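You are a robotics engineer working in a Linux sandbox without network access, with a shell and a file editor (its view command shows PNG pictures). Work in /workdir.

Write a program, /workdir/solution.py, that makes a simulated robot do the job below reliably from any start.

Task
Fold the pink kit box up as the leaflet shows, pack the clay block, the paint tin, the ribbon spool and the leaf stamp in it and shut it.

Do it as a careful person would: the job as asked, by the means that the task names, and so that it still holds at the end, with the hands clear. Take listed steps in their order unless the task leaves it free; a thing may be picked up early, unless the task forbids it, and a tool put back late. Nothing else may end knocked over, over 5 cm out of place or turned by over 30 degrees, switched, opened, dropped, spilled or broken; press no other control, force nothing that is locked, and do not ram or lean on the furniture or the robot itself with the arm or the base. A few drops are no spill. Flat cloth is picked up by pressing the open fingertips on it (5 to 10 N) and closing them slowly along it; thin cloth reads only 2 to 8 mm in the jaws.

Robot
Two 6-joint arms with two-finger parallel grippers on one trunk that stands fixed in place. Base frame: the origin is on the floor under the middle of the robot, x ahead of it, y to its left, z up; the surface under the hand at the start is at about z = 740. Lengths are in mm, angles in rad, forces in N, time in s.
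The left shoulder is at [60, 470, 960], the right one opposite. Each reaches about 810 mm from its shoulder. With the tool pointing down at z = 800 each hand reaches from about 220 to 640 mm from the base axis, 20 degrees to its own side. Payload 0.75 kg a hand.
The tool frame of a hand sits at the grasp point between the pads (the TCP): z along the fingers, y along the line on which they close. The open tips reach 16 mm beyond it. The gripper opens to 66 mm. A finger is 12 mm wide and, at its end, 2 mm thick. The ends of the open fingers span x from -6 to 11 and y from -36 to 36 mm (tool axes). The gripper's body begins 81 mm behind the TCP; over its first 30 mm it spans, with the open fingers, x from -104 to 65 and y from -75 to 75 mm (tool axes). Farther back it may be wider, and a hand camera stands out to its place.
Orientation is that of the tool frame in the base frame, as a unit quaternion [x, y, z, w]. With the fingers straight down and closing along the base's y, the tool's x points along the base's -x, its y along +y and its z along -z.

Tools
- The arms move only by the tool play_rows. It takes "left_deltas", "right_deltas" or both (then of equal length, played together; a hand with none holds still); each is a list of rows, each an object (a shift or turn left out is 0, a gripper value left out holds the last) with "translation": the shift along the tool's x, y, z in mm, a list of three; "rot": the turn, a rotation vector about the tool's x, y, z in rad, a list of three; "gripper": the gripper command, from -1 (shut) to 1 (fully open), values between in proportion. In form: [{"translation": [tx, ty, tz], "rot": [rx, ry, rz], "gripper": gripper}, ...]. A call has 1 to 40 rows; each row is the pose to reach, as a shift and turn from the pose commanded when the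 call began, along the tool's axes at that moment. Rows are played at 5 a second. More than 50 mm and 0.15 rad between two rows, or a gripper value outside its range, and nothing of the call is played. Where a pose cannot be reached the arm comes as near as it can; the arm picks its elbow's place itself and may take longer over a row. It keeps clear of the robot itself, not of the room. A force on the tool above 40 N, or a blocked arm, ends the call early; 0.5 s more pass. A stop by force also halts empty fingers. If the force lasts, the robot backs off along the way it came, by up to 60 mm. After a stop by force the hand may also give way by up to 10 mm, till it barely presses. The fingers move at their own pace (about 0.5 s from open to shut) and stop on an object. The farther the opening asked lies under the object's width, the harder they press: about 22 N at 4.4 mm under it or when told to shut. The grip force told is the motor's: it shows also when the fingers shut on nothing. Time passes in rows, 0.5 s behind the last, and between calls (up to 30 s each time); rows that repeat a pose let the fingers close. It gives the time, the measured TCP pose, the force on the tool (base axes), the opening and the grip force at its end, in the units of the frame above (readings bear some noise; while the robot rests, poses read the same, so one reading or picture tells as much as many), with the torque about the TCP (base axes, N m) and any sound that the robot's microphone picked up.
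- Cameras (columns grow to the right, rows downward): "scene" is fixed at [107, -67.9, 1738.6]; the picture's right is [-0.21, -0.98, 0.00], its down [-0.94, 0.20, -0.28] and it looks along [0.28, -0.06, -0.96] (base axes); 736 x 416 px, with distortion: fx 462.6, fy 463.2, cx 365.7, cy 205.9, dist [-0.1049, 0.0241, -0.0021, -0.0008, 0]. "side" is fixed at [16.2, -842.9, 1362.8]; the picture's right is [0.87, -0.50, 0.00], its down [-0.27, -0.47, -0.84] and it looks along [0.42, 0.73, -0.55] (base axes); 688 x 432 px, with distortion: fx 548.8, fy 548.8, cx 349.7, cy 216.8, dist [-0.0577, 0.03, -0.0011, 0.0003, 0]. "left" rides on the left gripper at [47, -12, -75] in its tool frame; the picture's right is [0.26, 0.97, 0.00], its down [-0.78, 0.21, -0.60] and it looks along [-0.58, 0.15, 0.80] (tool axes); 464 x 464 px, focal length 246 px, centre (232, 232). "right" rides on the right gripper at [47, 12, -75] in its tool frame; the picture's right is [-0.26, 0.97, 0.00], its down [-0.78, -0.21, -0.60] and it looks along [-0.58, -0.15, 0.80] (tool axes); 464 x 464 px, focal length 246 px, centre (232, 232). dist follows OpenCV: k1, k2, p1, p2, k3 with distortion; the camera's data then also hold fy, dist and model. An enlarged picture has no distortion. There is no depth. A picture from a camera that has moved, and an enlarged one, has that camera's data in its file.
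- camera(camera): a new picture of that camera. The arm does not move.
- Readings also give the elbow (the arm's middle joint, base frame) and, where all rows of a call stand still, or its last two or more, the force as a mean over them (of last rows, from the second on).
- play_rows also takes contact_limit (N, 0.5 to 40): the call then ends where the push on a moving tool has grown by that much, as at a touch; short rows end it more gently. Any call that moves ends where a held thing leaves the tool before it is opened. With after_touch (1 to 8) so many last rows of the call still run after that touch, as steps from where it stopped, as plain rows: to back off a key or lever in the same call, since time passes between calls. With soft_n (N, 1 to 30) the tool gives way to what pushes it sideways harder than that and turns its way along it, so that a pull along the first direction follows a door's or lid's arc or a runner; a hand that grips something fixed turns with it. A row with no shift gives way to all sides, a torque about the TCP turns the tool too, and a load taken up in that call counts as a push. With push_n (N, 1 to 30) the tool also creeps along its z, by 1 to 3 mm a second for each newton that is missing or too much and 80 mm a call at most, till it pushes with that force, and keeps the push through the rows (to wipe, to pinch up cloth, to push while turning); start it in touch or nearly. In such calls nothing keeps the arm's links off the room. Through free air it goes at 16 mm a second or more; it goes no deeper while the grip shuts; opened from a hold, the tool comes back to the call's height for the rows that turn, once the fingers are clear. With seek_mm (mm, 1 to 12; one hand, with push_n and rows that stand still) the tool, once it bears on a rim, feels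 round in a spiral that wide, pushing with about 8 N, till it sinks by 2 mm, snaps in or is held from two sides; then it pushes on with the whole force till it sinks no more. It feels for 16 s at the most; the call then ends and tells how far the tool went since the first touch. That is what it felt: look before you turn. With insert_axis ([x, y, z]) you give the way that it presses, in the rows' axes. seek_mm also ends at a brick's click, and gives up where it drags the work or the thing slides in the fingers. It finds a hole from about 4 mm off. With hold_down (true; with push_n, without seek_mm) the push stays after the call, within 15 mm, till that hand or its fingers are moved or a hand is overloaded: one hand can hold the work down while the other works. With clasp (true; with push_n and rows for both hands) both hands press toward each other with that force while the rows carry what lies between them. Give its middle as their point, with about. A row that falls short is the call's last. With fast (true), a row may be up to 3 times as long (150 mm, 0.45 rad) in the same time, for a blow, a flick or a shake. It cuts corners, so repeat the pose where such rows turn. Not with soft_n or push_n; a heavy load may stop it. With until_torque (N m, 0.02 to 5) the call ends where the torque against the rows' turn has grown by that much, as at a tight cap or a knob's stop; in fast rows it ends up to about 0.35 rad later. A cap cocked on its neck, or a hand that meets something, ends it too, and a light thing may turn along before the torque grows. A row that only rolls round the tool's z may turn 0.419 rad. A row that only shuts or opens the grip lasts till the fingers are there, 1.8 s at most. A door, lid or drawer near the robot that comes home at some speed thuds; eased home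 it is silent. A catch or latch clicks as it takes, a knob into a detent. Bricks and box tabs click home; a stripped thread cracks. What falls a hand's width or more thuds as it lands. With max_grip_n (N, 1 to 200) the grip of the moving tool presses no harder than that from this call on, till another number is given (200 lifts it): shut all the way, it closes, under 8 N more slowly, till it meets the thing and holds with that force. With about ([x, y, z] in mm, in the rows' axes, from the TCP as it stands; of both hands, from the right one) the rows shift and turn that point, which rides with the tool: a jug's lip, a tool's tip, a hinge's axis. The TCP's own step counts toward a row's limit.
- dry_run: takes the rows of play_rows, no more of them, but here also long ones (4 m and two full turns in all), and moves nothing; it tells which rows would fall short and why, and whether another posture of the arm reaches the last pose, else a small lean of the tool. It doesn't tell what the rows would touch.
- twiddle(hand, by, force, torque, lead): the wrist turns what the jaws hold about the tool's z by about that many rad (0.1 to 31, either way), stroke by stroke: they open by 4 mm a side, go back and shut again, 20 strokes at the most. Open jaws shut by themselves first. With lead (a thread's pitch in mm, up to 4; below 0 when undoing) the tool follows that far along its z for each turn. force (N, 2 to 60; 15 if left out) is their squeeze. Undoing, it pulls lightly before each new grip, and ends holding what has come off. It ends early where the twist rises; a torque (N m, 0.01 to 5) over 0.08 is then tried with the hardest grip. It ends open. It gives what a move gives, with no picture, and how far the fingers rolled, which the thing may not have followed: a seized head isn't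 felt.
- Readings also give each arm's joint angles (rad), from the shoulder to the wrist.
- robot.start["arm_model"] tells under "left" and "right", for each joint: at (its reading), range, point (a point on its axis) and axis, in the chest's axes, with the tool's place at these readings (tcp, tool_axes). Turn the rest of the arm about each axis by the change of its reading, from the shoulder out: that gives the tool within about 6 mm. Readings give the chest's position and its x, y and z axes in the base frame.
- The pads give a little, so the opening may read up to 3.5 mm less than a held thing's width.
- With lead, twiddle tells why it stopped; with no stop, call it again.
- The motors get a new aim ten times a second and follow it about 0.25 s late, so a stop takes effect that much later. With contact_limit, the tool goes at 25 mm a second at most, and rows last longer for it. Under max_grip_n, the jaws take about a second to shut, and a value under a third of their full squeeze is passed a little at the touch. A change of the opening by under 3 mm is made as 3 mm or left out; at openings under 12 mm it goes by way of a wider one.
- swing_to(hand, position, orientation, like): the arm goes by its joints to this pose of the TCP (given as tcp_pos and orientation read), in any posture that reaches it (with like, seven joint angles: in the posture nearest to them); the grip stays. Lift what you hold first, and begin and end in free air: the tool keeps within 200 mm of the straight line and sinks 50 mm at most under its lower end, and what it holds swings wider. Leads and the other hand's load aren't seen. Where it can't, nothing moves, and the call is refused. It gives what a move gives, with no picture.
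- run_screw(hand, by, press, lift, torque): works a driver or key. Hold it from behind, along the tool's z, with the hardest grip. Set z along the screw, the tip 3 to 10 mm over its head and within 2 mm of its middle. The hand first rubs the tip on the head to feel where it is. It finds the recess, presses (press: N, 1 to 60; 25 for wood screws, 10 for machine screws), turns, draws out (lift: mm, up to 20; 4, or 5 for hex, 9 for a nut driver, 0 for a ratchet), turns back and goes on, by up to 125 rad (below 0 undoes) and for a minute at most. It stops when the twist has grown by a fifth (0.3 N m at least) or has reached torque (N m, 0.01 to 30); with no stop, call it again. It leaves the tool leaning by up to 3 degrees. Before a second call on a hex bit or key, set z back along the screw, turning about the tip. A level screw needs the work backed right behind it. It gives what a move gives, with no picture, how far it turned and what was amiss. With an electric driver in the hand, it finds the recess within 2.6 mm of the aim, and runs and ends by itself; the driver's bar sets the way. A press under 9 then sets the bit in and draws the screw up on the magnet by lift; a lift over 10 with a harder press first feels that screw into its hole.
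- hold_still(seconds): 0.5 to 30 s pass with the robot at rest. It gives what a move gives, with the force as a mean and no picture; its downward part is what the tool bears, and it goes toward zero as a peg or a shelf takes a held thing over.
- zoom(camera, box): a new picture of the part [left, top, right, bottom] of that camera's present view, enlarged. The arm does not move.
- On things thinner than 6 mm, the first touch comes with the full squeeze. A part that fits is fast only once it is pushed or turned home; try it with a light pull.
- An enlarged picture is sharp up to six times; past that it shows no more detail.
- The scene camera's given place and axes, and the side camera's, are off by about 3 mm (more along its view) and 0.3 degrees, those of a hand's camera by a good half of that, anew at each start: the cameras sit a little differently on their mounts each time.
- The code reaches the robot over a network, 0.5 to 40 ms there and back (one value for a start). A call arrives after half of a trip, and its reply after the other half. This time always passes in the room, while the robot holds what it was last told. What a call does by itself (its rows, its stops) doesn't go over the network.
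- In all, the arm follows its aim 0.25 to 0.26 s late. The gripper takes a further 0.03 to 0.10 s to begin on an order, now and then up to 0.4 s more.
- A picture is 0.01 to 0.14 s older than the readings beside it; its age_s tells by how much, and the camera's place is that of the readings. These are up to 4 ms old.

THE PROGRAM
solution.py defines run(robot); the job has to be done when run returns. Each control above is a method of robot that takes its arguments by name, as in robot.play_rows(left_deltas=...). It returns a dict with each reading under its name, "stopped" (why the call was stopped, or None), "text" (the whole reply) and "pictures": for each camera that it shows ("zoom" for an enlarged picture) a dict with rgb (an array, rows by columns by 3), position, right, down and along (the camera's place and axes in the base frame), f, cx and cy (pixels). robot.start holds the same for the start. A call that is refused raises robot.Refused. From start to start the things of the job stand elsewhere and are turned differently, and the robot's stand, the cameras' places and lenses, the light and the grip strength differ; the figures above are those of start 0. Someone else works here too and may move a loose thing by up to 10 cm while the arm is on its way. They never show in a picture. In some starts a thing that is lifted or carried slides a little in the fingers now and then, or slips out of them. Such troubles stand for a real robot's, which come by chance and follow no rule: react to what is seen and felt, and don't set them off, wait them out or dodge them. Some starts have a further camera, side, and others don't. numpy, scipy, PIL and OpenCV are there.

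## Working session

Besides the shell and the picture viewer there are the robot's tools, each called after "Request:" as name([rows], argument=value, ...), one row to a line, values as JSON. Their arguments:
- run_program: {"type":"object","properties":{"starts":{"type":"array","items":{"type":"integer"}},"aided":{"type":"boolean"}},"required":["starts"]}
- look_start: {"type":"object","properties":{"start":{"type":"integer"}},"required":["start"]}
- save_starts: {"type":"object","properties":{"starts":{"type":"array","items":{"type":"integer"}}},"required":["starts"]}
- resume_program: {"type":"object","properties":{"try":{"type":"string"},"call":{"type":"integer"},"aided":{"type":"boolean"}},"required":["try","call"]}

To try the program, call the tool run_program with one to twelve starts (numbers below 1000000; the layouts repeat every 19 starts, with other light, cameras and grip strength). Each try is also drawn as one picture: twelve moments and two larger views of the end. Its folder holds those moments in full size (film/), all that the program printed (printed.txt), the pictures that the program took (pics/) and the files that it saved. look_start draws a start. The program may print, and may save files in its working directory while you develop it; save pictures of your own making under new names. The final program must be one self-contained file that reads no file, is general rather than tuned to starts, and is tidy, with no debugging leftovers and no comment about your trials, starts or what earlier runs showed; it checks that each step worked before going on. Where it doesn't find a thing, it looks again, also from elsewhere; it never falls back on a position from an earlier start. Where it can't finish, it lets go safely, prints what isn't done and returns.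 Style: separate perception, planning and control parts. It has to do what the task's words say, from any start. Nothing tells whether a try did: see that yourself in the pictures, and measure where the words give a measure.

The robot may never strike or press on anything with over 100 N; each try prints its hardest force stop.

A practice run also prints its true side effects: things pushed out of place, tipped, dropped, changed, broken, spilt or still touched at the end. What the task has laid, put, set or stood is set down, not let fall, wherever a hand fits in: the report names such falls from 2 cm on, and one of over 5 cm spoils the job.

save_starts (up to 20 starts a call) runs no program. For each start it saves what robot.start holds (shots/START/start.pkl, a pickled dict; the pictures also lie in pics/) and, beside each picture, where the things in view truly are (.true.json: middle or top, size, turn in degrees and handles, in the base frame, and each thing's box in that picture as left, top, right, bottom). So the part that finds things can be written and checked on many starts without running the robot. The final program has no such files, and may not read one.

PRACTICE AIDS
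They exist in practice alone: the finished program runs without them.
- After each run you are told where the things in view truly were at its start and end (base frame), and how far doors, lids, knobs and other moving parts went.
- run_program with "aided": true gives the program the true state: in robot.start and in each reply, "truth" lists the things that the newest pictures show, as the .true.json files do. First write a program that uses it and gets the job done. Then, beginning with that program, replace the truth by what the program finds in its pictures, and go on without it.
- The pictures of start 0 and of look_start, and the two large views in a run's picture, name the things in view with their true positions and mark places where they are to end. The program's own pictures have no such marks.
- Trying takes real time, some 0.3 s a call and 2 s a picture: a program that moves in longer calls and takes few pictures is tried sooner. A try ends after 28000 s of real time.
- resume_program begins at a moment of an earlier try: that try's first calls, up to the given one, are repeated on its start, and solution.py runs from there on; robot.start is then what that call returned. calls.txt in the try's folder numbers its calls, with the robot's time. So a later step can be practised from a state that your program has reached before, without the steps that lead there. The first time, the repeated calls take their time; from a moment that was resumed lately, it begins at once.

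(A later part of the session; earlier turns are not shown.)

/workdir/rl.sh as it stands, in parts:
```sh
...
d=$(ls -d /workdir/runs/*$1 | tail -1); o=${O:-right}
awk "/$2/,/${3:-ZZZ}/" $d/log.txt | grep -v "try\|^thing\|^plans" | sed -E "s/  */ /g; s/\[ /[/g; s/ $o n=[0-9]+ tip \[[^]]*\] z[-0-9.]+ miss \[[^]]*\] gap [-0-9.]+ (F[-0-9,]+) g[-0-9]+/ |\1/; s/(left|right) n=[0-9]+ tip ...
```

View /tmp/e.png

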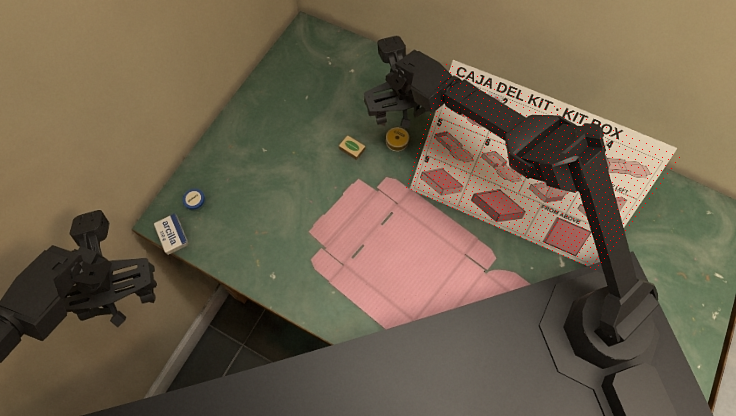

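```bash
cd /workdir && awk '/^STAGE roll/,/^chose/' runs/064_start5/log.txt | grep -v "try\|^thing\|^plans" | sed -E 's/  */ /g; s/\[ /[/g; s/ right n=[0-9]+ tip \[[^]]*\] z[-0-9.]+ miss \[[^]]*\] gap [0-9.]+ (F[-0-9,]+) g[-0-9]+/ |\1/; s/left n=[0-9]+ tip //; s/frontE[-+]=[0-9]+ //g; s/\.[0-9]([] ])/\1/g; s/side//g; s/a move ended early: stopped in//; s/\(the read.*//' | cut -c1-125 | sed -n '2p;8,60p'
```

```text
pair ('left', {'along': -42, 'lean': 0, 'flip': -1}) ('right', {'along': -45, 'lean': -20, 'flip': 1})
#149 [377 203] z59 miss [12 5 9] gap 55 F11,1,3 g1 |F-9,-2,23 -=92 +=69 front=44 top=2 inner=2
#150 [378 203] z56 miss [17 8 11] gap 55 F12,8,12 g2 |F-9,-3,25 -=92 +=69 front=38 top=8 inner=8
#151 [363 203] z51 miss [11 1 9] gap 56 F5,-5,8 g3 |F-8,-3,27 -=92 +=69 front=17 top=31 inner=37
#152 [345 200. ] z54 miss [5 -4 9] gap 59 F3,-10,-1 g2 |F-7,-1,21 -=92 +=69 front=26 top=30 inner=47
#153 [352. 198] z54 miss [5 -4 9] gap 59 F1,-6,2 g3 |F-8,-2,21 -=92 +=69 front=26 top=26 inner=44
#154 [354 198] z54 miss [5. -4 10] gap 59 F2,-4,5 g2 |F-8,-2,22 -=92 +=69 front=26 top=26 inner=42
#155 [344. 196] z55 miss [3 -3 7] gap 63 F2,-7,-1 g2 |F-8,-2,21 -=92 +=69 front=32 top=27 inner=45
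#156 [330 196] z58 miss [2 -4 6] gap 66 F3,-10,-1 g0 |F-7,-3,21 -=92 +=69 front=43 top=26 inner=44
#157 [318 195] z59 miss [-0. -3 4] gap 66 F2,-7,-3 g0 |F-7,-3,21 -=92 +=69 front=52 top=27 inner=45
#158 [318 195] z59 miss [-1 -2 2. ] gap 66 F-0,3,-2 g0 |F-6,-3,21 -=92 +=69 front=64 top=20 inner=32
#159 [319 196] z59 miss [-1 -2 0] gap 66 F1,3,-3 g0 |F-8,-2,22 -=92 +=69 front=65 top=19 inner=31
#160 [319 205] z62 miss [-2 -2 0] gap 66 F0,8,3 g0 |F-8,-2,22 -=92 +=69 front=66 top=17 inner=28
#161 [320 215. ] z62 miss [-2 -1 0] gap 66 F0,7,3 g0 |F-7,-2,22 -=92 +=74 front=66 top=16 inner=27
#162 [319 223] z62 miss [-3 -2. -0] gap 66 F-0,9,3 g0 |F-7,-3,23 -=92 +=86 front=68 top=16 inner=27
#163 [302 225] z62 miss [-6 -5 -0] gap 62 F0,7,4 g0 |F-8,-4,19 -=92 +=91 front=83 top=16 inner=27
#164 [304 224] z63 miss [-8. -7 -0. ] gap 62 F-2,7,3 g1 |F-6,-4,20 -=92 +=90 front=82 top=16 inner=27
#165 [306 224] z63 miss [-8 -7 0] gap 62 F-2,7,3 g1 |F-7,-5,20 -=92 +=90 front=81 top=16 inner=27
#166 [305 224] z59 miss [-6 -5 0] gap 62 F-1,7,6 g1 |F-8,-5,20 -=92 +=91 front=81 top=19 inner=31
#167 [303 224] z55 miss [-5 -3 -2] gap 59 F1,9,5 g0 |F-6,-4,22 -=92 +=91 front=84 top=22 inner=36
#168 [300. 224] z50 miss [-2 -0 -5] gap 55 F1,5,-0 g0 |F-5,-4,23 -=92 +=91 front=90 top=26 inner=40
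#169 [299 223] z50 miss [-1 1 -7] gap 55 F4,-7,-2 g1 |F-6,-4,25 -=92 +=91 front=90 top=25 inner=38
#170 [299 223] z51 miss [0 3 -9] gap 55 F3,-8,-3 g1 |F-6,-4,25 -=92 +=90 front=90 top=25 inner=38
#171 [295 224] z52 miss [3 5 -6] gap 52 F5,5,1 g0 |F-8,-5,21 -=92 +=90 front=90 top=30 inner=41
#172 [295 225] z52 miss [6 6 -5] gap 50 F8,8,9 g3 |F-8,-5,22 -=92 +=92 front=90 top=30 inner=42
#173 [294 225] z51 miss [7 8 -4] gap 50 F9,8,8 g3 |F-9,-5,23 -=92 +=92 front=90 top=31 inner=42
#174 [287 225] z48 miss [7 7 -2] gap 48 F4,11,5 g2 |F-4,-2,24 -=92 +=92 front=90 top=46 inner=44
#175 [284 226] z39 miss [6 6 -0] gap 48 F2,3,10 g2 |F-6,-4,21 -=92 +=92 front=90 top=60 inner=44
#176 [286. 217] z29 miss [5 4 -1] gap 66 F-1,5,5 g2 |F-0,-3,22 -=92 +=88 front=90 top=69 inner=51
#177 [293 216] z25 miss [2 4 -4] gap 65 F-1,9,5 g1 |F1,-4,22 -=92 +=88 front=90 top=70 inner=54
#178 [294 216] z26 miss [1 5 -5] gap 65 F-1,7,3 g0 |F2,-3,22 -=92 +=88 front=90 top=70 inner=54
#179 [304 221] z27 miss [1 7 -6] gap 65 F-2,9,4 g0 |F1,-2,21 -=92 +=87 front=86 top=72 inner=55
#180 [309 229] z26 miss [2 8 -7] gap 65 F-2,13,4 g0 |F2,-2,20 -=92 +=87 front=86 top=72 inner=54
#181 [313 237] z27 miss [3 9 -8] gap 65 F-2,13,2 g0 |F2,-2,20 -=92 +=87 front=86 top=72 inner=53
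#182 [314 246] z28 miss [5 10. -7] gap 65 F1,13,4 g1 |F2,-4,21 -=92 +=87 front=86 top=72 inner=51
#183 [300 248] z28 miss [4 5 -7] gap 43 F4,4,5 g2 |F-5,-4,21 -=92 +=87 front=87 top=70 inner=51
#184 [302. 248] z24 miss [4 4 -5] gap 38 F1,-7,6 g2 |F-6,-3,20 -=92 +=87 front=90 top=71 inner=58
#185 [303 242] z14 miss [-0 5 -11] gap 36 F3,-5,6 g4 |F-7,-3,20 -=92 +=88 front=88 top=79 inner=64
#186 [303 242] z14 miss [-3 5 -15. ] gap 35 F0,13,2 g2 |F-6,-4,21 -=92 +=88 front=88 top=79 inner=65
#187 [303 242] z16 miss [-6 5 -16] gap 35 F-0,14,2 g2 |F-6,-3,20 -=92 +=88 front=87 top=78 inner=64
#188 [303 244] z16 miss [-7 4 -13] gap 35 F0,15,3 g1 |F-4,-2,20 -=92 +=88 front=88 top=79 inner=64
#189 [305 246] z13 miss [-7. 3 -11] gap 35 F0,12,5 g1 |F-4,-3,20 -=92 +=88 front=88 top=79 inner=68
#190 [305 248] z7 miss [-6 1 -12] gap 35 F-0,10,4 g1 |F-5,-2,21 -=92 +=88 front=88 top=78 inner=72
#191 [308 246] z2 miss [-8 0 -15] gap 28 F-6,-16,-4 g2 |F-3,-2,19 -=92 +=88 front=88 top=77 inner=82
#192 [313 245] z5 miss [-7 1 -15] gap 17 F-5,-11,-8 g5 |F-1,-3,18 -=92 +=88 front=89 top=75 inner=96
#193 [318 248] z5 miss [2 1 -0. ] gap 8 F-6,-5,-2 g21 |F2,-3,18 -=92 +=88 front=90 top=70 inner=111
#194 [316 248. ] z72 miss [-1 -1 -1] gap 29 F-1,1,-4 g0 -=92 +=78 front=50 top=45 inner=60
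#195 |F-2,0,-5 -=77 +=78 front=50 top=44 inner=60
chose True 4 {'+': 75, '-': 78, 'front ear+': 70, 'front ear-': 73, 'front': 48, 'top': 61, 'inner': 44}
```

```bash
cd /workdir; ls; wc -l src/*.py
```

```text
__pycache__
ctl.py
dev.py
exp.py
kin.py
lib0.py
old
pics
rl.sh
runs
sheet.py
shots
solution.py
src
start0
sum.sh
tl.sh
tmp
   311 src/1_geometry.py
   196 src/2_vision.py
   273 src/3_belief.py
   240 src/4_control.py
   723 src/5_planning.py
   395 src/6_job.py
  2138 total
```

```bash
cd /workdir; cat src/1_geometry.py src/3_belief.py
```

```text
"""Fold the pink kit box, pack the four things in it and shut it.

Parts: geometry (arms, hands, box), perception, control, planning, the job.
Lengths are in mm and forces in N; hinge angles and leans are in degrees.
"""
import contextlib
import copy
import itertools
from collections import namedtuple
from functools import partial

import cv2
import numpy as np
from scipy import ndimage
from scipy.spatial import cKDTree
from scipy.spatial.distance import cdist
from scipy.spatial.transform import Rotation

# ======================================================================== geometry

UP = np.array([0.0, 0.0, 1.0])
NO_FORCE, NOTHING = np.zeros(3), np.zeros((0, 3))
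TABLE_Z = 740.0
ALONG, ACROSS = np.array([[1.0, 1.0, 0.0], [1.0, -1.0, 0.0]]) / np.sqrt(2)  # the table's own axes
TABLE_EDGE, WALL = 145.0, 628.0  # across the table to its left edge, and along it to the wall behind
CHEST = 170.0                    # how far the robot's chest plate stands out over the table
LEAFLET_LEAN = np.radians(25)
HANDS = ("left", "right")
OTHER = {"left": "right", "right": "left"}


class Trouble(Exception):
    """A step did not work."""


class NoRoom(Trouble):
    """No plan for a step is within reach and clear of things."""


class Slipped(Trouble):
    """What was between the fingers has left them."""


def unit(v):
    v = np.asarray(v, float)
    return v / np.linalg.norm(v)


def spin(rotvec):
    return cv2.Rodrigues(np.asarray(rotvec, float))[0]


def turn(axis, degrees):
    return spin(np.asarray(axis, float) * np.radians(degrees))


def rotvec(R):
    return Rotation.from_matrix(R).as_rotvec()


def heading(degrees):
    return np.array([np.cos(np.radians(degrees)), np.sin(np.radians(degrees)), 0.0])


def steps(first, last, most):
    """Evenly spaced values after `first` up to `last`, at most `most` apart."""
    return np.linspace(first, last, max(1, int(np.ceil(abs(last - first) / most))) + 1)[1:]


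def on_table(along, across, height=0.0):
    return along * ALONG + across * ACROSS + (TABLE_Z + height) * UP


# ---- arms: shoulder swivel, shoulder, elbow and a three-axis wrist

SHOULDER = {"left": np.array([60.0, 470.0, 960.0]), "right": np.array([60.0, -470.0, 960.0])}
MIRROR = {"left": -1.0, "right": 1.0}
UPPER_ARM = np.array([59.55, 0.0, 300.0])
FOREARM, WRIST_TO_TCP = 300.0, 200.0
TOOL_IN_FLANGE = np.array([[0.0, 0.0, 1.0], [0.0, 1.0, 0.0], [-1.0, 0.0, 0.0]])
JOINT_LOW = np.array([-3.0, -1.75, 0.45, -2.6, 0.2, -2.95])
JOINT_HIGH = np.array([3.0, 1.17, 3.0, 2.6, 2.1, 2.95])
TIP = np.array([3.0, 0.0, 16.0])  # midway between the fingertips, in tool axes
OPEN = 66.0

Posture = namedtuple("Posture", "tcp R jacobian elbow wrist")


def forward(hand, q):
    m, shoulder = MIRROR[hand], SHOULDER[hand]
    R1 = spin([0, 0, m * q[0]])
    R2 = R1 @ spin([0, q[1], 0])
    R3 = R2 @ spin([0, q[2] - np.pi / 2, 0])
    R4 = R3 @ spin([m * q[3], 0, 0])
    R5 = R4 @ spin([0, q[4], 0])
    R = R5 @ spin([m * q[5], 0, 0]) @ TOOL_IN_FLANGE
    elbow = shoulder + R2 @ UPPER_ARM
    wrist = elbow + FOREARM * R3[:, 0]
    tcp = wrist + WRIST_TO_TCP * R[:, 2]
    axes = np.array([m * UP, R1[:, 1], R1[:, 1], m * R3[:, 0], R4[:, 1], m * R5[:, 0]])
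    arms = tcp - np.array([shoulder, shoulder, elbow, wrist, wrist, wrist])
    return Posture(tcp, R, np.vstack([np.cross(axes, arms).T, axes.T]), elbow, wrist)


def inverse(hand, tcp, R):
    """The elbow-up joint angles for a pose of the tool, or None beyond reach."""
    m, upper = MIRROR[hand], np.linalg.norm(UPPER_ARM)
    bend = np.arctan2(UPPER_ARM[0], UPPER_ARM[2])
    d = tcp - WRIST_TO_TCP * R[:, 2] - SHOULDER[hand]
    span, swivel = np.linalg.norm(d), np.arctan2(d[1], d[0])
    if not 50 < span < upper + FOREARM:
        return None
    q2 = (np.arctan2(np.hypot(d[0], d[1]), d[2]) - bend
          - np.arccos((upper ** 2 + span ** 2 - FOREARM ** 2) / (2 * upper * span)))
    q3 = np.pi + bend - np.arccos((upper ** 2 + FOREARM ** 2 - span ** 2) / (2 * upper * FOREARM))
    M = (spin([0, 0, swivel]) @ spin([0, q2 + q3 - np.pi / 2, 0])).T @ R @ TOOL_IN_FLANGE.T
    return np.array([m * swivel, q2, q3, m * np.arctan2(M[1, 0], -M[2, 0]),
                     np.arccos(np.clip(M[0, 0], -1, 1)), m * np.arctan2(M[0, 1], M[0, 2])])


def comfortable(q):
    return q is not None and bool(np.all(q > JOINT_LOW) and np.all(q < JOINT_HIGH))


def tool_axes(closing, pitch=0.0, lean=0.0, flip=1):
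    """A hand whose fingers close along the level direction `closing`.

    Pitch makes the fingers point that way, lean tips them about the closing line,
    and flip chooses the side of the hand camera.
    """
    side = np.cross(closing, UP)
    y = turn(side, pitch) @ closing
    z = turn(y, lean) @ turn(side, pitch) @ -UP
    return np.column_stack([np.cross(flip * y, z), flip * y, z])


# ---- the hand and forearm as spheres (x, y, z, radius), for keeping clear of things

FINGER_BALLS = np.array([[3, 1.5, 12, 4], [3, 4, 0, 7], [2, 8, -18, 12], [13, 14, -42, 14],
                         [-13, 14, -42, 14], [14, 14, -62, 14], [-14, 14, -62, 14]], float)
BODY_BALLS = np.array([[0, -54, -90, 25], [0, -20, -92, 28], [0, 20, -92, 28], [0, 54, -90, 25],
                       [47, 0, -84, 22], [-45, 0, -112, 24], [-82, 0, -115, 30],
                       [0, 0, -125, 40], [0, 0, -165, 38], [0, 0, -200, 42]], float)
FINGER_HULL = np.array([(x, y, z) for xs, ys, z in (((-5, 11), (-2, 4), 18), ((-28, 28), (-2, 27), -47), ((-28, 28), (-2, 27), -62))
                        for x in xs for y in ys], float)


def balls(hand, q, gap):
    """Centres and radii of the spheres; the fingers' come first."""
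    posture = forward(hand, q)
    finger = FINGER_BALLS + [0, gap / 2, 0, 0]
    local = np.vstack([finger, finger * [1, -1, 1, 1], BODY_BALLS])
    forearm = np.linspace(posture.wrist, posture.elbow, 7)[1:]
    return (np.vstack([posture.tcp + local[:, :3] @ posture.R.T, forearm]),
            np.r_[local[:, 3], np.full(len(forearm), 38.0)])


# ---- the box. In its own axes u runs to the front wall and v to the left of that.

CARD = 2.8
SIGN = {"+": 1, "-": -1}  # marks the panels on the left and on the right
Panel = namedtuple("Panel", "parent hinge outward outline")


def box_panels():
    def across(half):
        return half + [(u, -v) for u, v in half[::-1]]

    def panel(parent, hinge, outward, outline):
        return Panel(parent, np.array([*hinge, CARD / 2]), np.array([*outward, 0.0]), np.array(outline, float))

    panels = {
        "base": panel(None, (0, 0), (1, 0), across([(91.5, 86.5), (-91.5, 86.5)])),
        "front": panel("base", (91.5, 0), (1, 0), across([(140, 88), (98, 88), (91.5, 86.5)])),
        "top": panel("front", (140, 0), (1, 0), across([(147, 84.5), (140, 84.5)])),
        "inner": panel("top", (147, 0), (1, 0), across([(193, 29.5), (196, 31.5), (196, 62), (193, 64),
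                                                        (193, 81), (147, 84)])),
        "back": panel("base", (-91.5, 0), (-1, 0), across([(-91.5, 86.5), (-140, 86.5)])),
        "lid": panel("back", (-140, 0), (-1, 0), across([(-140, 83), (-312.5, 83)])),
        "flap": panel("lid", (-312.5, 0), (-1, 0), across([(-312.5, 80), (-352.5, 68)])),
    }
    pairs = [
        ("side", "base", (0, 86.5), (0, 1), [(-88.5, 86.5), (88.5, 86.5), (88.5, 134.5), (-88.5, 134.5)]),
        ("front ear", "side", (88.5, 110), (1, 0),
         [(88.5, 90), (148.5, 90), (148.5, 123), (128, 133), (88.5, 133)]),
        ("back ear", "side", (-88.5, 110), (-1, 0),
         [(-88.5, 90), (-88.5, 133), (-123.5, 133), (-143.5, 123), (-143.5, 90)]),
        ("wing", "lid", (-226, 82.5), (0, 1), [(-146, 82.5), (-147, 91), (-152, 99), (-162, 108), (-176, 117),
                                               (-190, 123.5), (-290, 124), (-306, 82.5)]),
    ]
    for (name, parent, hinge, outward, outline), (mark, sign) in itertools.product(pairs, SIGN.items()):
        panels[name + mark] = panel(parent + mark if parent == "side" else parent, np.multiply(hinge, (1, sign)),
                                    np.multiply(outward, (1, sign)), np.multiply(outline, (1, sign)))
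    return panels


PANELS = box_panels()


class Box:
    """Where the box lies and how far each crease is bent."""

    def __init__(self, x, y, yaw, angles=None):
        self.x, self.y, self.yaw = x, y, yaw
        self.angles = {name: 0.0 for name in PANELS} | (angles or {})
        self.R = turn(UP, yaw)
        self.origin = np.array([x, y, TABLE_Z])
        self.u, self.v = self.R[:, 0], self.R[:, 1]

    def bent(self, angles):
        return Box(self.x, self.y, self.yaw, self.angles | angles)

    def moved(self, x, y, yaw):
        return Box(x, y, yaw, self.angles)

    def at(self, u, v, z=0.0):
        return self.origin + self.R @ [u, v, z]

    def local(self, points):
        return (points - self.origin) @ self.R

    def frames(self):
        """For each panel (R, t), which take a point of the flat blank to the room."""
        frames = {}
        for name, panel in PANELS.items():
            R, t = frames.get(panel.parent, (self.R, self.origin))
            bend = turn([panel.outward[1], -panel.outward[0], 0], self.angles[name])
            frames[name] = (R @ bend, t + R @ (panel.hinge - bend @ panel.hinge))
        return frames

    def outlines(self):
        return {name: np.c_[PANELS[name].outline, np.full(len(PANELS[name].outline), CARD / 2)] @ R.T + t
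                for name, (R, t) in self.frames().items()}

    def crease(self, name):
        """The middle of a panel's hinge, the way out of it when flat, and the way that it folds."""
        panel = PANELS[name]
        R, t = self.frames()[panel.parent]
        return R @ panel.hinge + t, R @ panel.outward, R[:, 2]

    def floor(self, point):
        """The level on which a thing lies here: the card or the table."""
        cloud = self.cloud()
        flat = cloud[cloud[:, 2] < TABLE_Z + CARD]
        return TABLE_Z + CARD * (cdist([point[:2]], flat[:, :2]).min() < 8)

    def room_left(self, thing):
        """How far a thing stays inside the part of the tray that the lid's wings and flap leave free."""
        u, v, _ = self.local(thing.cloud()).T
        return min(u.min() + 87, 73 - u.max(), 80 - np.abs(v).max())

    def cloud(self):
        return np.vstack([SURFACES[name] @ R.T + t for name, (R, t) in self.frames().items()])


def box_on_table(along, across, yaw, folds=None):
    return Box(*on_table(along, across)[:2], yaw, folds)


def twist_to(box, goal):
    return (goal.yaw - box.yaw + 180) % 360 - 180


def between(box, goal, part):
    return box.moved(*(box.origin + part * (goal.origin - box.origin))[:2], box.yaw + part * twist_to(box, goal))


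def surface_samples(outline, spacing=9.0):
    low, high = outline.min(0), outline.max(0)
    grid = itertools.product(*(np.r_[a, steps(a, b, spacing)] for a, b in zip(low, high)))
    polygon = outline.astype(np.float32)
    return np.array([(u, v, CARD / 2) for u, v in grid if cv2.pointPolygonTest(polygon, (u, v), True) > -4])


SURFACES = {name: surface_samples(panel.outline) for name, panel in PANELS.items()}

# ---- the things to pack: size, the grip that each takes, and its top as patches of colour.
# A patch is (shape, length, width, sideways offset, colour as a multiple of the table's).

WHITE, BLUE, YELLOW = (2.3, 2.0, 2.3), (0.72, 0.8, 1.4), (2.4, 1.7, 0.3)
Kind = namedtuple("Kind", "size round grip patches")
KINDS = {
    "clay block": Kind((75, 50, 18), False, 6, [("box", 75, 50, 0, WHITE), ("box", 75, 9, 20.5, BLUE)]),
    "paint tin": Kind((46, 46, 19), True, 12, [("oval", 46, 46, 0, BLUE), ("oval", 35, 35, 0, WHITE)]),
    "ribbon spool": Kind((52, 52, 18), True, 8, [("oval", 52, 52, 0, WHITE), ("oval", 48, 48, 0, YELLOW)]),
    "leaf stamp": Kind((50, 34, 19), False, 12, [("box", 50, 34, 0, (2.0, 1.55, 1.3)),
                                                 ("oval", 37, 20, 0, (0.9, 1.2, 0.85))]),
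}


class Thing(namedtuple("Thing", "name foot yaw")):
    """One of the things to pack; foot is the middle of its underside."""

    @property
    def kind(self):
        return KINDS[self.name]

    @property
    def radius(self):
        length, width, _ = self.kind.size
        return (length if self.kind.round else np.hypot(length, width)) / 2

    def cloud(self):
        length, width, height = self.kind.size
        angles = np.linspace(0, 2 * np.pi, 32, endpoint=False)
        rim = np.c_[np.cos(angles), np.sin(angles)]
        if not self.kind.round:
            rim /= np.abs(rim).max(1, keepdims=True)
        local = np.vstack([np.c_[rim * scale * [length / 2, width / 2], np.full(len(rim), z)]
                           for scale, z in ((1, 3), (1, height / 2), (1, height), (0.5, height))])
        return self.foot + local @ turn(UP, self.yaw).T


def table_grid(middle, reach, spacing, z):
    """A square of points at the level z; rows run along x and columns along y."""
    offsets = np.arange(-round(reach / spacing), round(reach / spacing) + 1) * spacing
    return np.stack(np.meshgrid(middle[0] + offsets, middle[1] + offsets, [z], indexing="ij"), -1)[:, :, 0]


TABLE_MIDDLE = on_table(250, 380)


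def find_box(view, box, twist):
    """Search the whole table for a box that is folded like this one, and turned from it by `twist` at most."""
    spacing, half = 4.0, 95
    grid = table_grid(TABLE_MIDDLE, 620, spacing, TABLE_Z)
    evidence = view.sample(view.pink.astype(np.float32) - view.green, grid)
    best = (-np.inf, box)
    for yaw in box.yaw + np.arange(-twist, twist, 4):
        shape = np.zeros((2 * half + 1,) * 2, np.float32)
        for outline in box.moved(box.x, box.y, yaw).outlines().values():
            shadow = view.origin + (outline - view.origin) * (TABLE_Z - view.origin[2]) / (outline - view.origin)[:, 2:]
            cv2.fillPoly(shape, [np.round((shadow - box.origin)[:, 1::-1] / spacing + half).astype(np.int32)], 1.0)
        _, score, _, (column, row) = cv2.minMaxLoc(cv2.matchTemplate(evidence, shape, cv2.TM_CCORR))
        if score > best[0]:
            best = (score, box.moved(*grid[row + half, column + half, :2], yaw))
    return best[1]


# ---- the things and the leaflet in a picture

PINK = (2.37, 1.52, 1.9)  # the card's colour as a multiple of the table's
LIKE = 0.75               # the likeness from which a thing counts as found


def balanced(view):
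    """The picture's colours as multiples of the table's, with the pink card made to look like table."""
    if view.green.sum() + view.pink.sum() < 2000:
        raise Trouble("a picture shows neither the table nor the box")
    colours = view.smooth / np.median(np.vstack([view.smooth[view.green], view.smooth[view.pink] / PINK]), 0)
    colours[view.pink] = 1.0
    colours[colours.max(2) < 0.8] = 0.8
    return colours.astype(np.float32)


def drawing(kind, yaw, spacing):
    """A thing's top, with a strip of table around it."""
    local = table_grid((0, 0), np.hypot(*kind.size[:2]) / 2 + 4 - 3 * kind.round, spacing, 0.0) @ turn(UP, yaw)
    picture = np.ones(local.shape, np.float32)
    for shape, length, width, offset, colour in kind.patches:
        x, y = np.abs(local[..., 0]), np.abs(local[..., 1] - offset)
        outside = (np.maximum(x - length / 2, y - width / 2) if shape == "box"
                   else (np.hypot(x / length, y / width) - 0.5) * width)
        cover = np.clip(0.5 - outside / max(spacing, 2), 0, 1)[..., None]
        picture += cover * (colour - picture)
    return picture


def find_thing(view, name, middle, reach, floor):
    """The best likeness of a thing within reach of a point, and how like it is, up to 1."""
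    kind, colours = KINDS[name], balanced(view)
    yaws = np.arange(0, 360, 12)
    for spacing in (3.0, 1.0):
        grid = table_grid(middle, reach + max(kind.size), spacing, floor + kind.size[2])
        top_view, found = view.sample(colours, grid, outside=1.0), []
        for yaw in [0] if kind.round else yaws:
            pattern = drawing(kind, yaw, spacing)
            scores = cv2.matchTemplate(top_view, pattern, cv2.TM_CCOEFF_NORMED)
            gain = cv2.matchTemplate(top_view, pattern, cv2.TM_CCOEFF) / (pattern.var((0, 1)).sum() * len(pattern) ** 2)
            _, score, _, (column, row) = cv2.minMaxLoc(scores * np.clip(gain / 0.45, 0, 1))
            found.append((score, yaw, *grid[row + len(pattern) // 2, column + len(pattern) // 2, :2]))
        score, yaw, *middle = max(found)
        reach, yaws = 0, yaw + np.arange(-10, 11, 2)
    return Thing(name, np.array([*middle, floor]), yaw), score


def find_leaflet(view):
    """Points on the leaflet, which leans back from its foot line; none where it is not seen."""
    grid = table_grid(TABLE_MIDDLE, 520, 4.0, TABLE_Z)
    colours = view.sample(balanced(view), grid)
    paper = (colours.min(2) > 1.35) & (grid @ ALONG < WALL - 40) & (grid @ ACROSS > TABLE_EDGE + 200)
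    labels, count = ndimage.label(ndimage.binary_opening(ndimage.binary_fill_holes(paper), iterations=2))
    sizes = np.bincount(labels.ravel(), minlength=2)
    if count == 0 or sizes[1:].max() < 1000:
        return NOTHING
    shadow = grid[labels == 1 + sizes[1:].argmax()]
    backs = [turn(UP, angle) @ ACROSS for angle in np.arange(-30, 30.5, 0.5)]
    back = max(backs, key=lambda way: np.sum(shadow @ way < np.min(shadow @ way) + 16))
    foot = shadow[shadow @ back < np.min(shadow @ back) + 16]
    side = np.cross(UP, back)
    corner = TABLE_Z * UP + np.min(foot @ back) * back + np.max(foot @ side) * side
    rise = np.cos(LEAFLET_LEAN) * UP + np.sin(LEAFLET_LEAN) * back
    return np.array([corner - a * side + b * rise for a in range(-6, 430, 12) for b in range(0, 301, 12)])


# ---- what all pictures so far have shown

CLEARLY = 60  # a difference in misfit that is more than noise


def hand_error(hand, q, faults):
    """How a hand truly stands against its reading: a shift, and a turn about the TCP.

    The faults are the joints' zero offsets, the sag of shoulder and elbow, and a fixed shift and turn.
    """
    read = forward(hand, q)
    sag = -faults[6:8] * read.jacobian[2, 1:3] / 500
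    true = forward(hand, q + faults[:6] + np.r_[0, sag, 0, 0, 0])
    return np.r_[true.tcp - read.tcp, rotvec(true.R @ read.R.T)] + faults[8:]


class Belief:
    """One Gaussian over the arms' faults, the cameras' mounts, and the box's place and folds."""

    ARM = np.r_[np.radians([1.3, 0.6, 0.6, 4, 1.5, 4, 0.4, 0.4]), 3, 3, 3, np.radians([0.4] * 3)]
    HAND_MOUNT = np.r_[1.8, 1.8, 1.8, np.radians([0.2] * 3)]
    SCENE_MOUNT = np.r_[3, 3, 6, np.radians([0.3] * 3)]
    NOISE = {"scene": np.r_[0.5, 0.5, 0.5, np.radians([0.02] * 3)],
             **dict.fromkeys(HANDS, np.r_[0.8, 0.8, 0.8, np.radians([0.15] * 3)])}

    def __init__(self):
        spreads = {"left": self.ARM, "right": self.ARM, "left camera": self.HAND_MOUNT,
                   "right camera": self.HAND_MOUNT, "scene camera": self.SCENE_MOUNT,
                   "box": np.ones(3), **{name: [0.2] for name in PANELS}}
        ends = np.cumsum([len(spread) for spread in spreads.values()])
        self.index = {key: np.arange(end - len(spread), end) for (key, spread), end in zip(spreads.items(), ends)}
        self.mean = np.zeros(ends[-1])
        self.cov = np.diag(np.concatenate(list(spreads.values())) ** 2)

    def reset(self, key, value, spread):
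        index = self.index[key]
        self.mean[index] = value
        self.cov[index], self.cov[:, index] = 0.0, 0.0
        self.cov[index, index] = np.square(spread)

    def expect(self, box, spread):
        self.reset("box", [box.x, box.y, box.yaw], [spread, spread, spread / 3])

    def loosen(self, key, spread):
        self.cov[self.index[key], self.index[key]] += np.square(spread)

    def spread(self, key):
        return np.sqrt(self.cov[self.index[key], self.index[key]])

    @property
    def box(self):
        return Box(*self.mean[self.index["box"]], {name: self.mean[self.index[name][0]] for name in PANELS})

    def hand_error(self, hand, q):
        return hand_error(hand, q, self.mean[self.index[hand]])

    def camera_error(self, camera, q, state):
        mount = state[self.index[camera + " camera"]]
        if camera not in HANDS:
            return mount
        return hand_error(camera, q, state[self.index[camera]]) + (mount.reshape(2, 3) @ forward(camera, q).R.T).ravel()

    def corrected(self, shot):
        return shot.view.shifted(shot.pivot, self.camera_error(shot.camera, shot.q, self.mean))

    def observe(self, shot):
        """Learn from the box's outline in a picture, if that fits. Gives the fit."""
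        loose = [name for name in PANELS if self.spread(name)[0] > 0.5]
        index = np.concatenate([self.index[key] for key in ["box"] + loose])

        def unknowns(state):
            return np.r_[self.camera_error(shot.camera, shot.q, state), state[index]]

        expected, angles = unknowns(self.mean), self.box.angles
        H = np.column_stack([(unknowns(self.mean + step) - expected) / 1e-4 for step in np.eye(len(self.mean)) * 1e-4])
        prior = H @ self.cov @ H.T + np.diag(np.r_[self.NOISE[shot.camera], [0.01] * 3, [0.7] * len(loose)] ** 2)

        def place(values):
            values = expected + values
            return Box(*values[6:9], angles | dict(zip(loose, values[9:]))), shot.view.shifted(shot.pivot, values[:6])

        fit = fit_outline(shot.view, place, prior)
        if fit.good:
            gain = self.cov @ H.T @ np.linalg.inv(prior)
            self.mean += gain @ fit.values
            self.cov -= gain @ (prior - np.linalg.inv(np.linalg.inv(prior) + fit.information)) @ gain.T
        return fit

    def choose(self, shots, guesses, twist=0):
        """Go on with the first guess about the folds, or with one that explains the pictures clearly better.

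        With a twist, the box is searched for anew. Says whether it fitted in all the pictures.
        """
        trials = []
        for folds in guesses:
            trial = copy.deepcopy(self)
            for name, angle in folds.items():
                trial.reset(name, angle, 12)
            if twist:
                trial.expect(find_box(trial.corrected(shots[0]), trial.box, twist), 8)
            fitted = [trial.observe(shot).good for shot in shots]
            cost = sum(misfit(trial.corrected(shot), trial.box) for shot in shots)
            trials.append((cost + CLEARLY * bool(trials), all(fitted), trial))
        _, fitted, trial = min(trials, key=lambda entry: entry[0])
        self.mean, self.cov = trial.mean, trial.cov
        return fitted


Shot = namedtuple("Shot", "camera view q pivot")  # a view, with the joints and TCP as read if it is a hand's


class Scene:
    """What is known of the table: the box, the four things and the leaflet."""

    def __init__(self):
        self.belief, self.leaflet = Belief(), NOTHING
        self.loose, self.packed = {}, {}  # the things outside the tray, and those in it in the box's axes
        self.most_twist = 180             # how far the box may be turned from how it was last seen

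    @property
    def box(self):
        return self.belief.box

    @property
    def things(self):
        box = self.box
        return self.loose | {name: Thing(name, box.at(*thing.foot), thing.yaw + box.yaw) for name, thing in self.packed.items()}

    def forget(self, name):
        self.loose.pop(name, None)
        self.packed.pop(name, None)

    def note(self, thing):
        box = self.box
        self.forget(thing.name)
        if box.angles["inner"] > 80 and box.room_left(thing) > 0:
            self.packed[thing.name] = Thing(thing.name, box.local(thing.foot), thing.yaw - box.yaw)
        else:
            self.loose[thing.name] = thing

    def obstacles(self, without=None):
        return np.vstack([self.leaflet] + [thing.cloud() for name, thing in self.things.items() if name != without])

    def take_in(self, shot, guesses):
        """Learn from a picture of the whole table. Says whether the box was found."""
        if not (self.belief.choose([shot], guesses) or self.belief.choose([shot], guesses, self.most_twist)):
            return False
        view, self.most_twist = self.belief.corrected(shot), 60
        if not len(self.leaflet):
            self.leaflet = find_leaflet(view)
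        self.note_things(view, TABLE_MIDDLE, 400)
        return True

    def note_things(self, view, middle, reach):
        """Find each thing where it was, or else within reach of a point. One that is hidden keeps its place."""
        lost = [name for name in KINDS if name not in self.things]
        for name, thing in self.things.items():
            seen, likeness = find_thing(view, name, thing.foot, 9, thing.foot[2])
            if likeness > LIKE:
                self.note(seen)
                continue
            lost.append(name)
            covered = name in self.packed and self.box.angles["back"] + self.box.angles["lid"] > 60
            if not covered and view.sample(view.pink | view.green, thing.cloud()).mean() > 0.7:
                self.forget(name)
        for seen, likeness in sorted((find_thing(view, name, middle, reach, TABLE_Z) for name in lost), key=lambda f: -f[1]):
            others = [thing for name, thing in self.things.items() if name != seen.name]
            if likeness > LIKE and all(np.linalg.norm(seen.foot - other.foot) > 30 for other in others):
                self.note(seen._replace(foot=np.r_[seen.foot[:2], self.box.floor(seen.foot)]))

    def shows(self, shot, folds):
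        """Whether a picture shows these creases bent about so far, rather than lying as they did."""
        view, box = self.belief.corrected(shot), self.box

        def least(parts):
            return min(misfit(view, box.bent({name: box.angles[name] + part * (angle - box.angles[name])
                                              for name, angle in folds.items()})) for part in parts)

        return least((0.6, 0.8, 1.0, 1.2)) < least((0.0, 0.15, 0.3)) + CLEARLY
```

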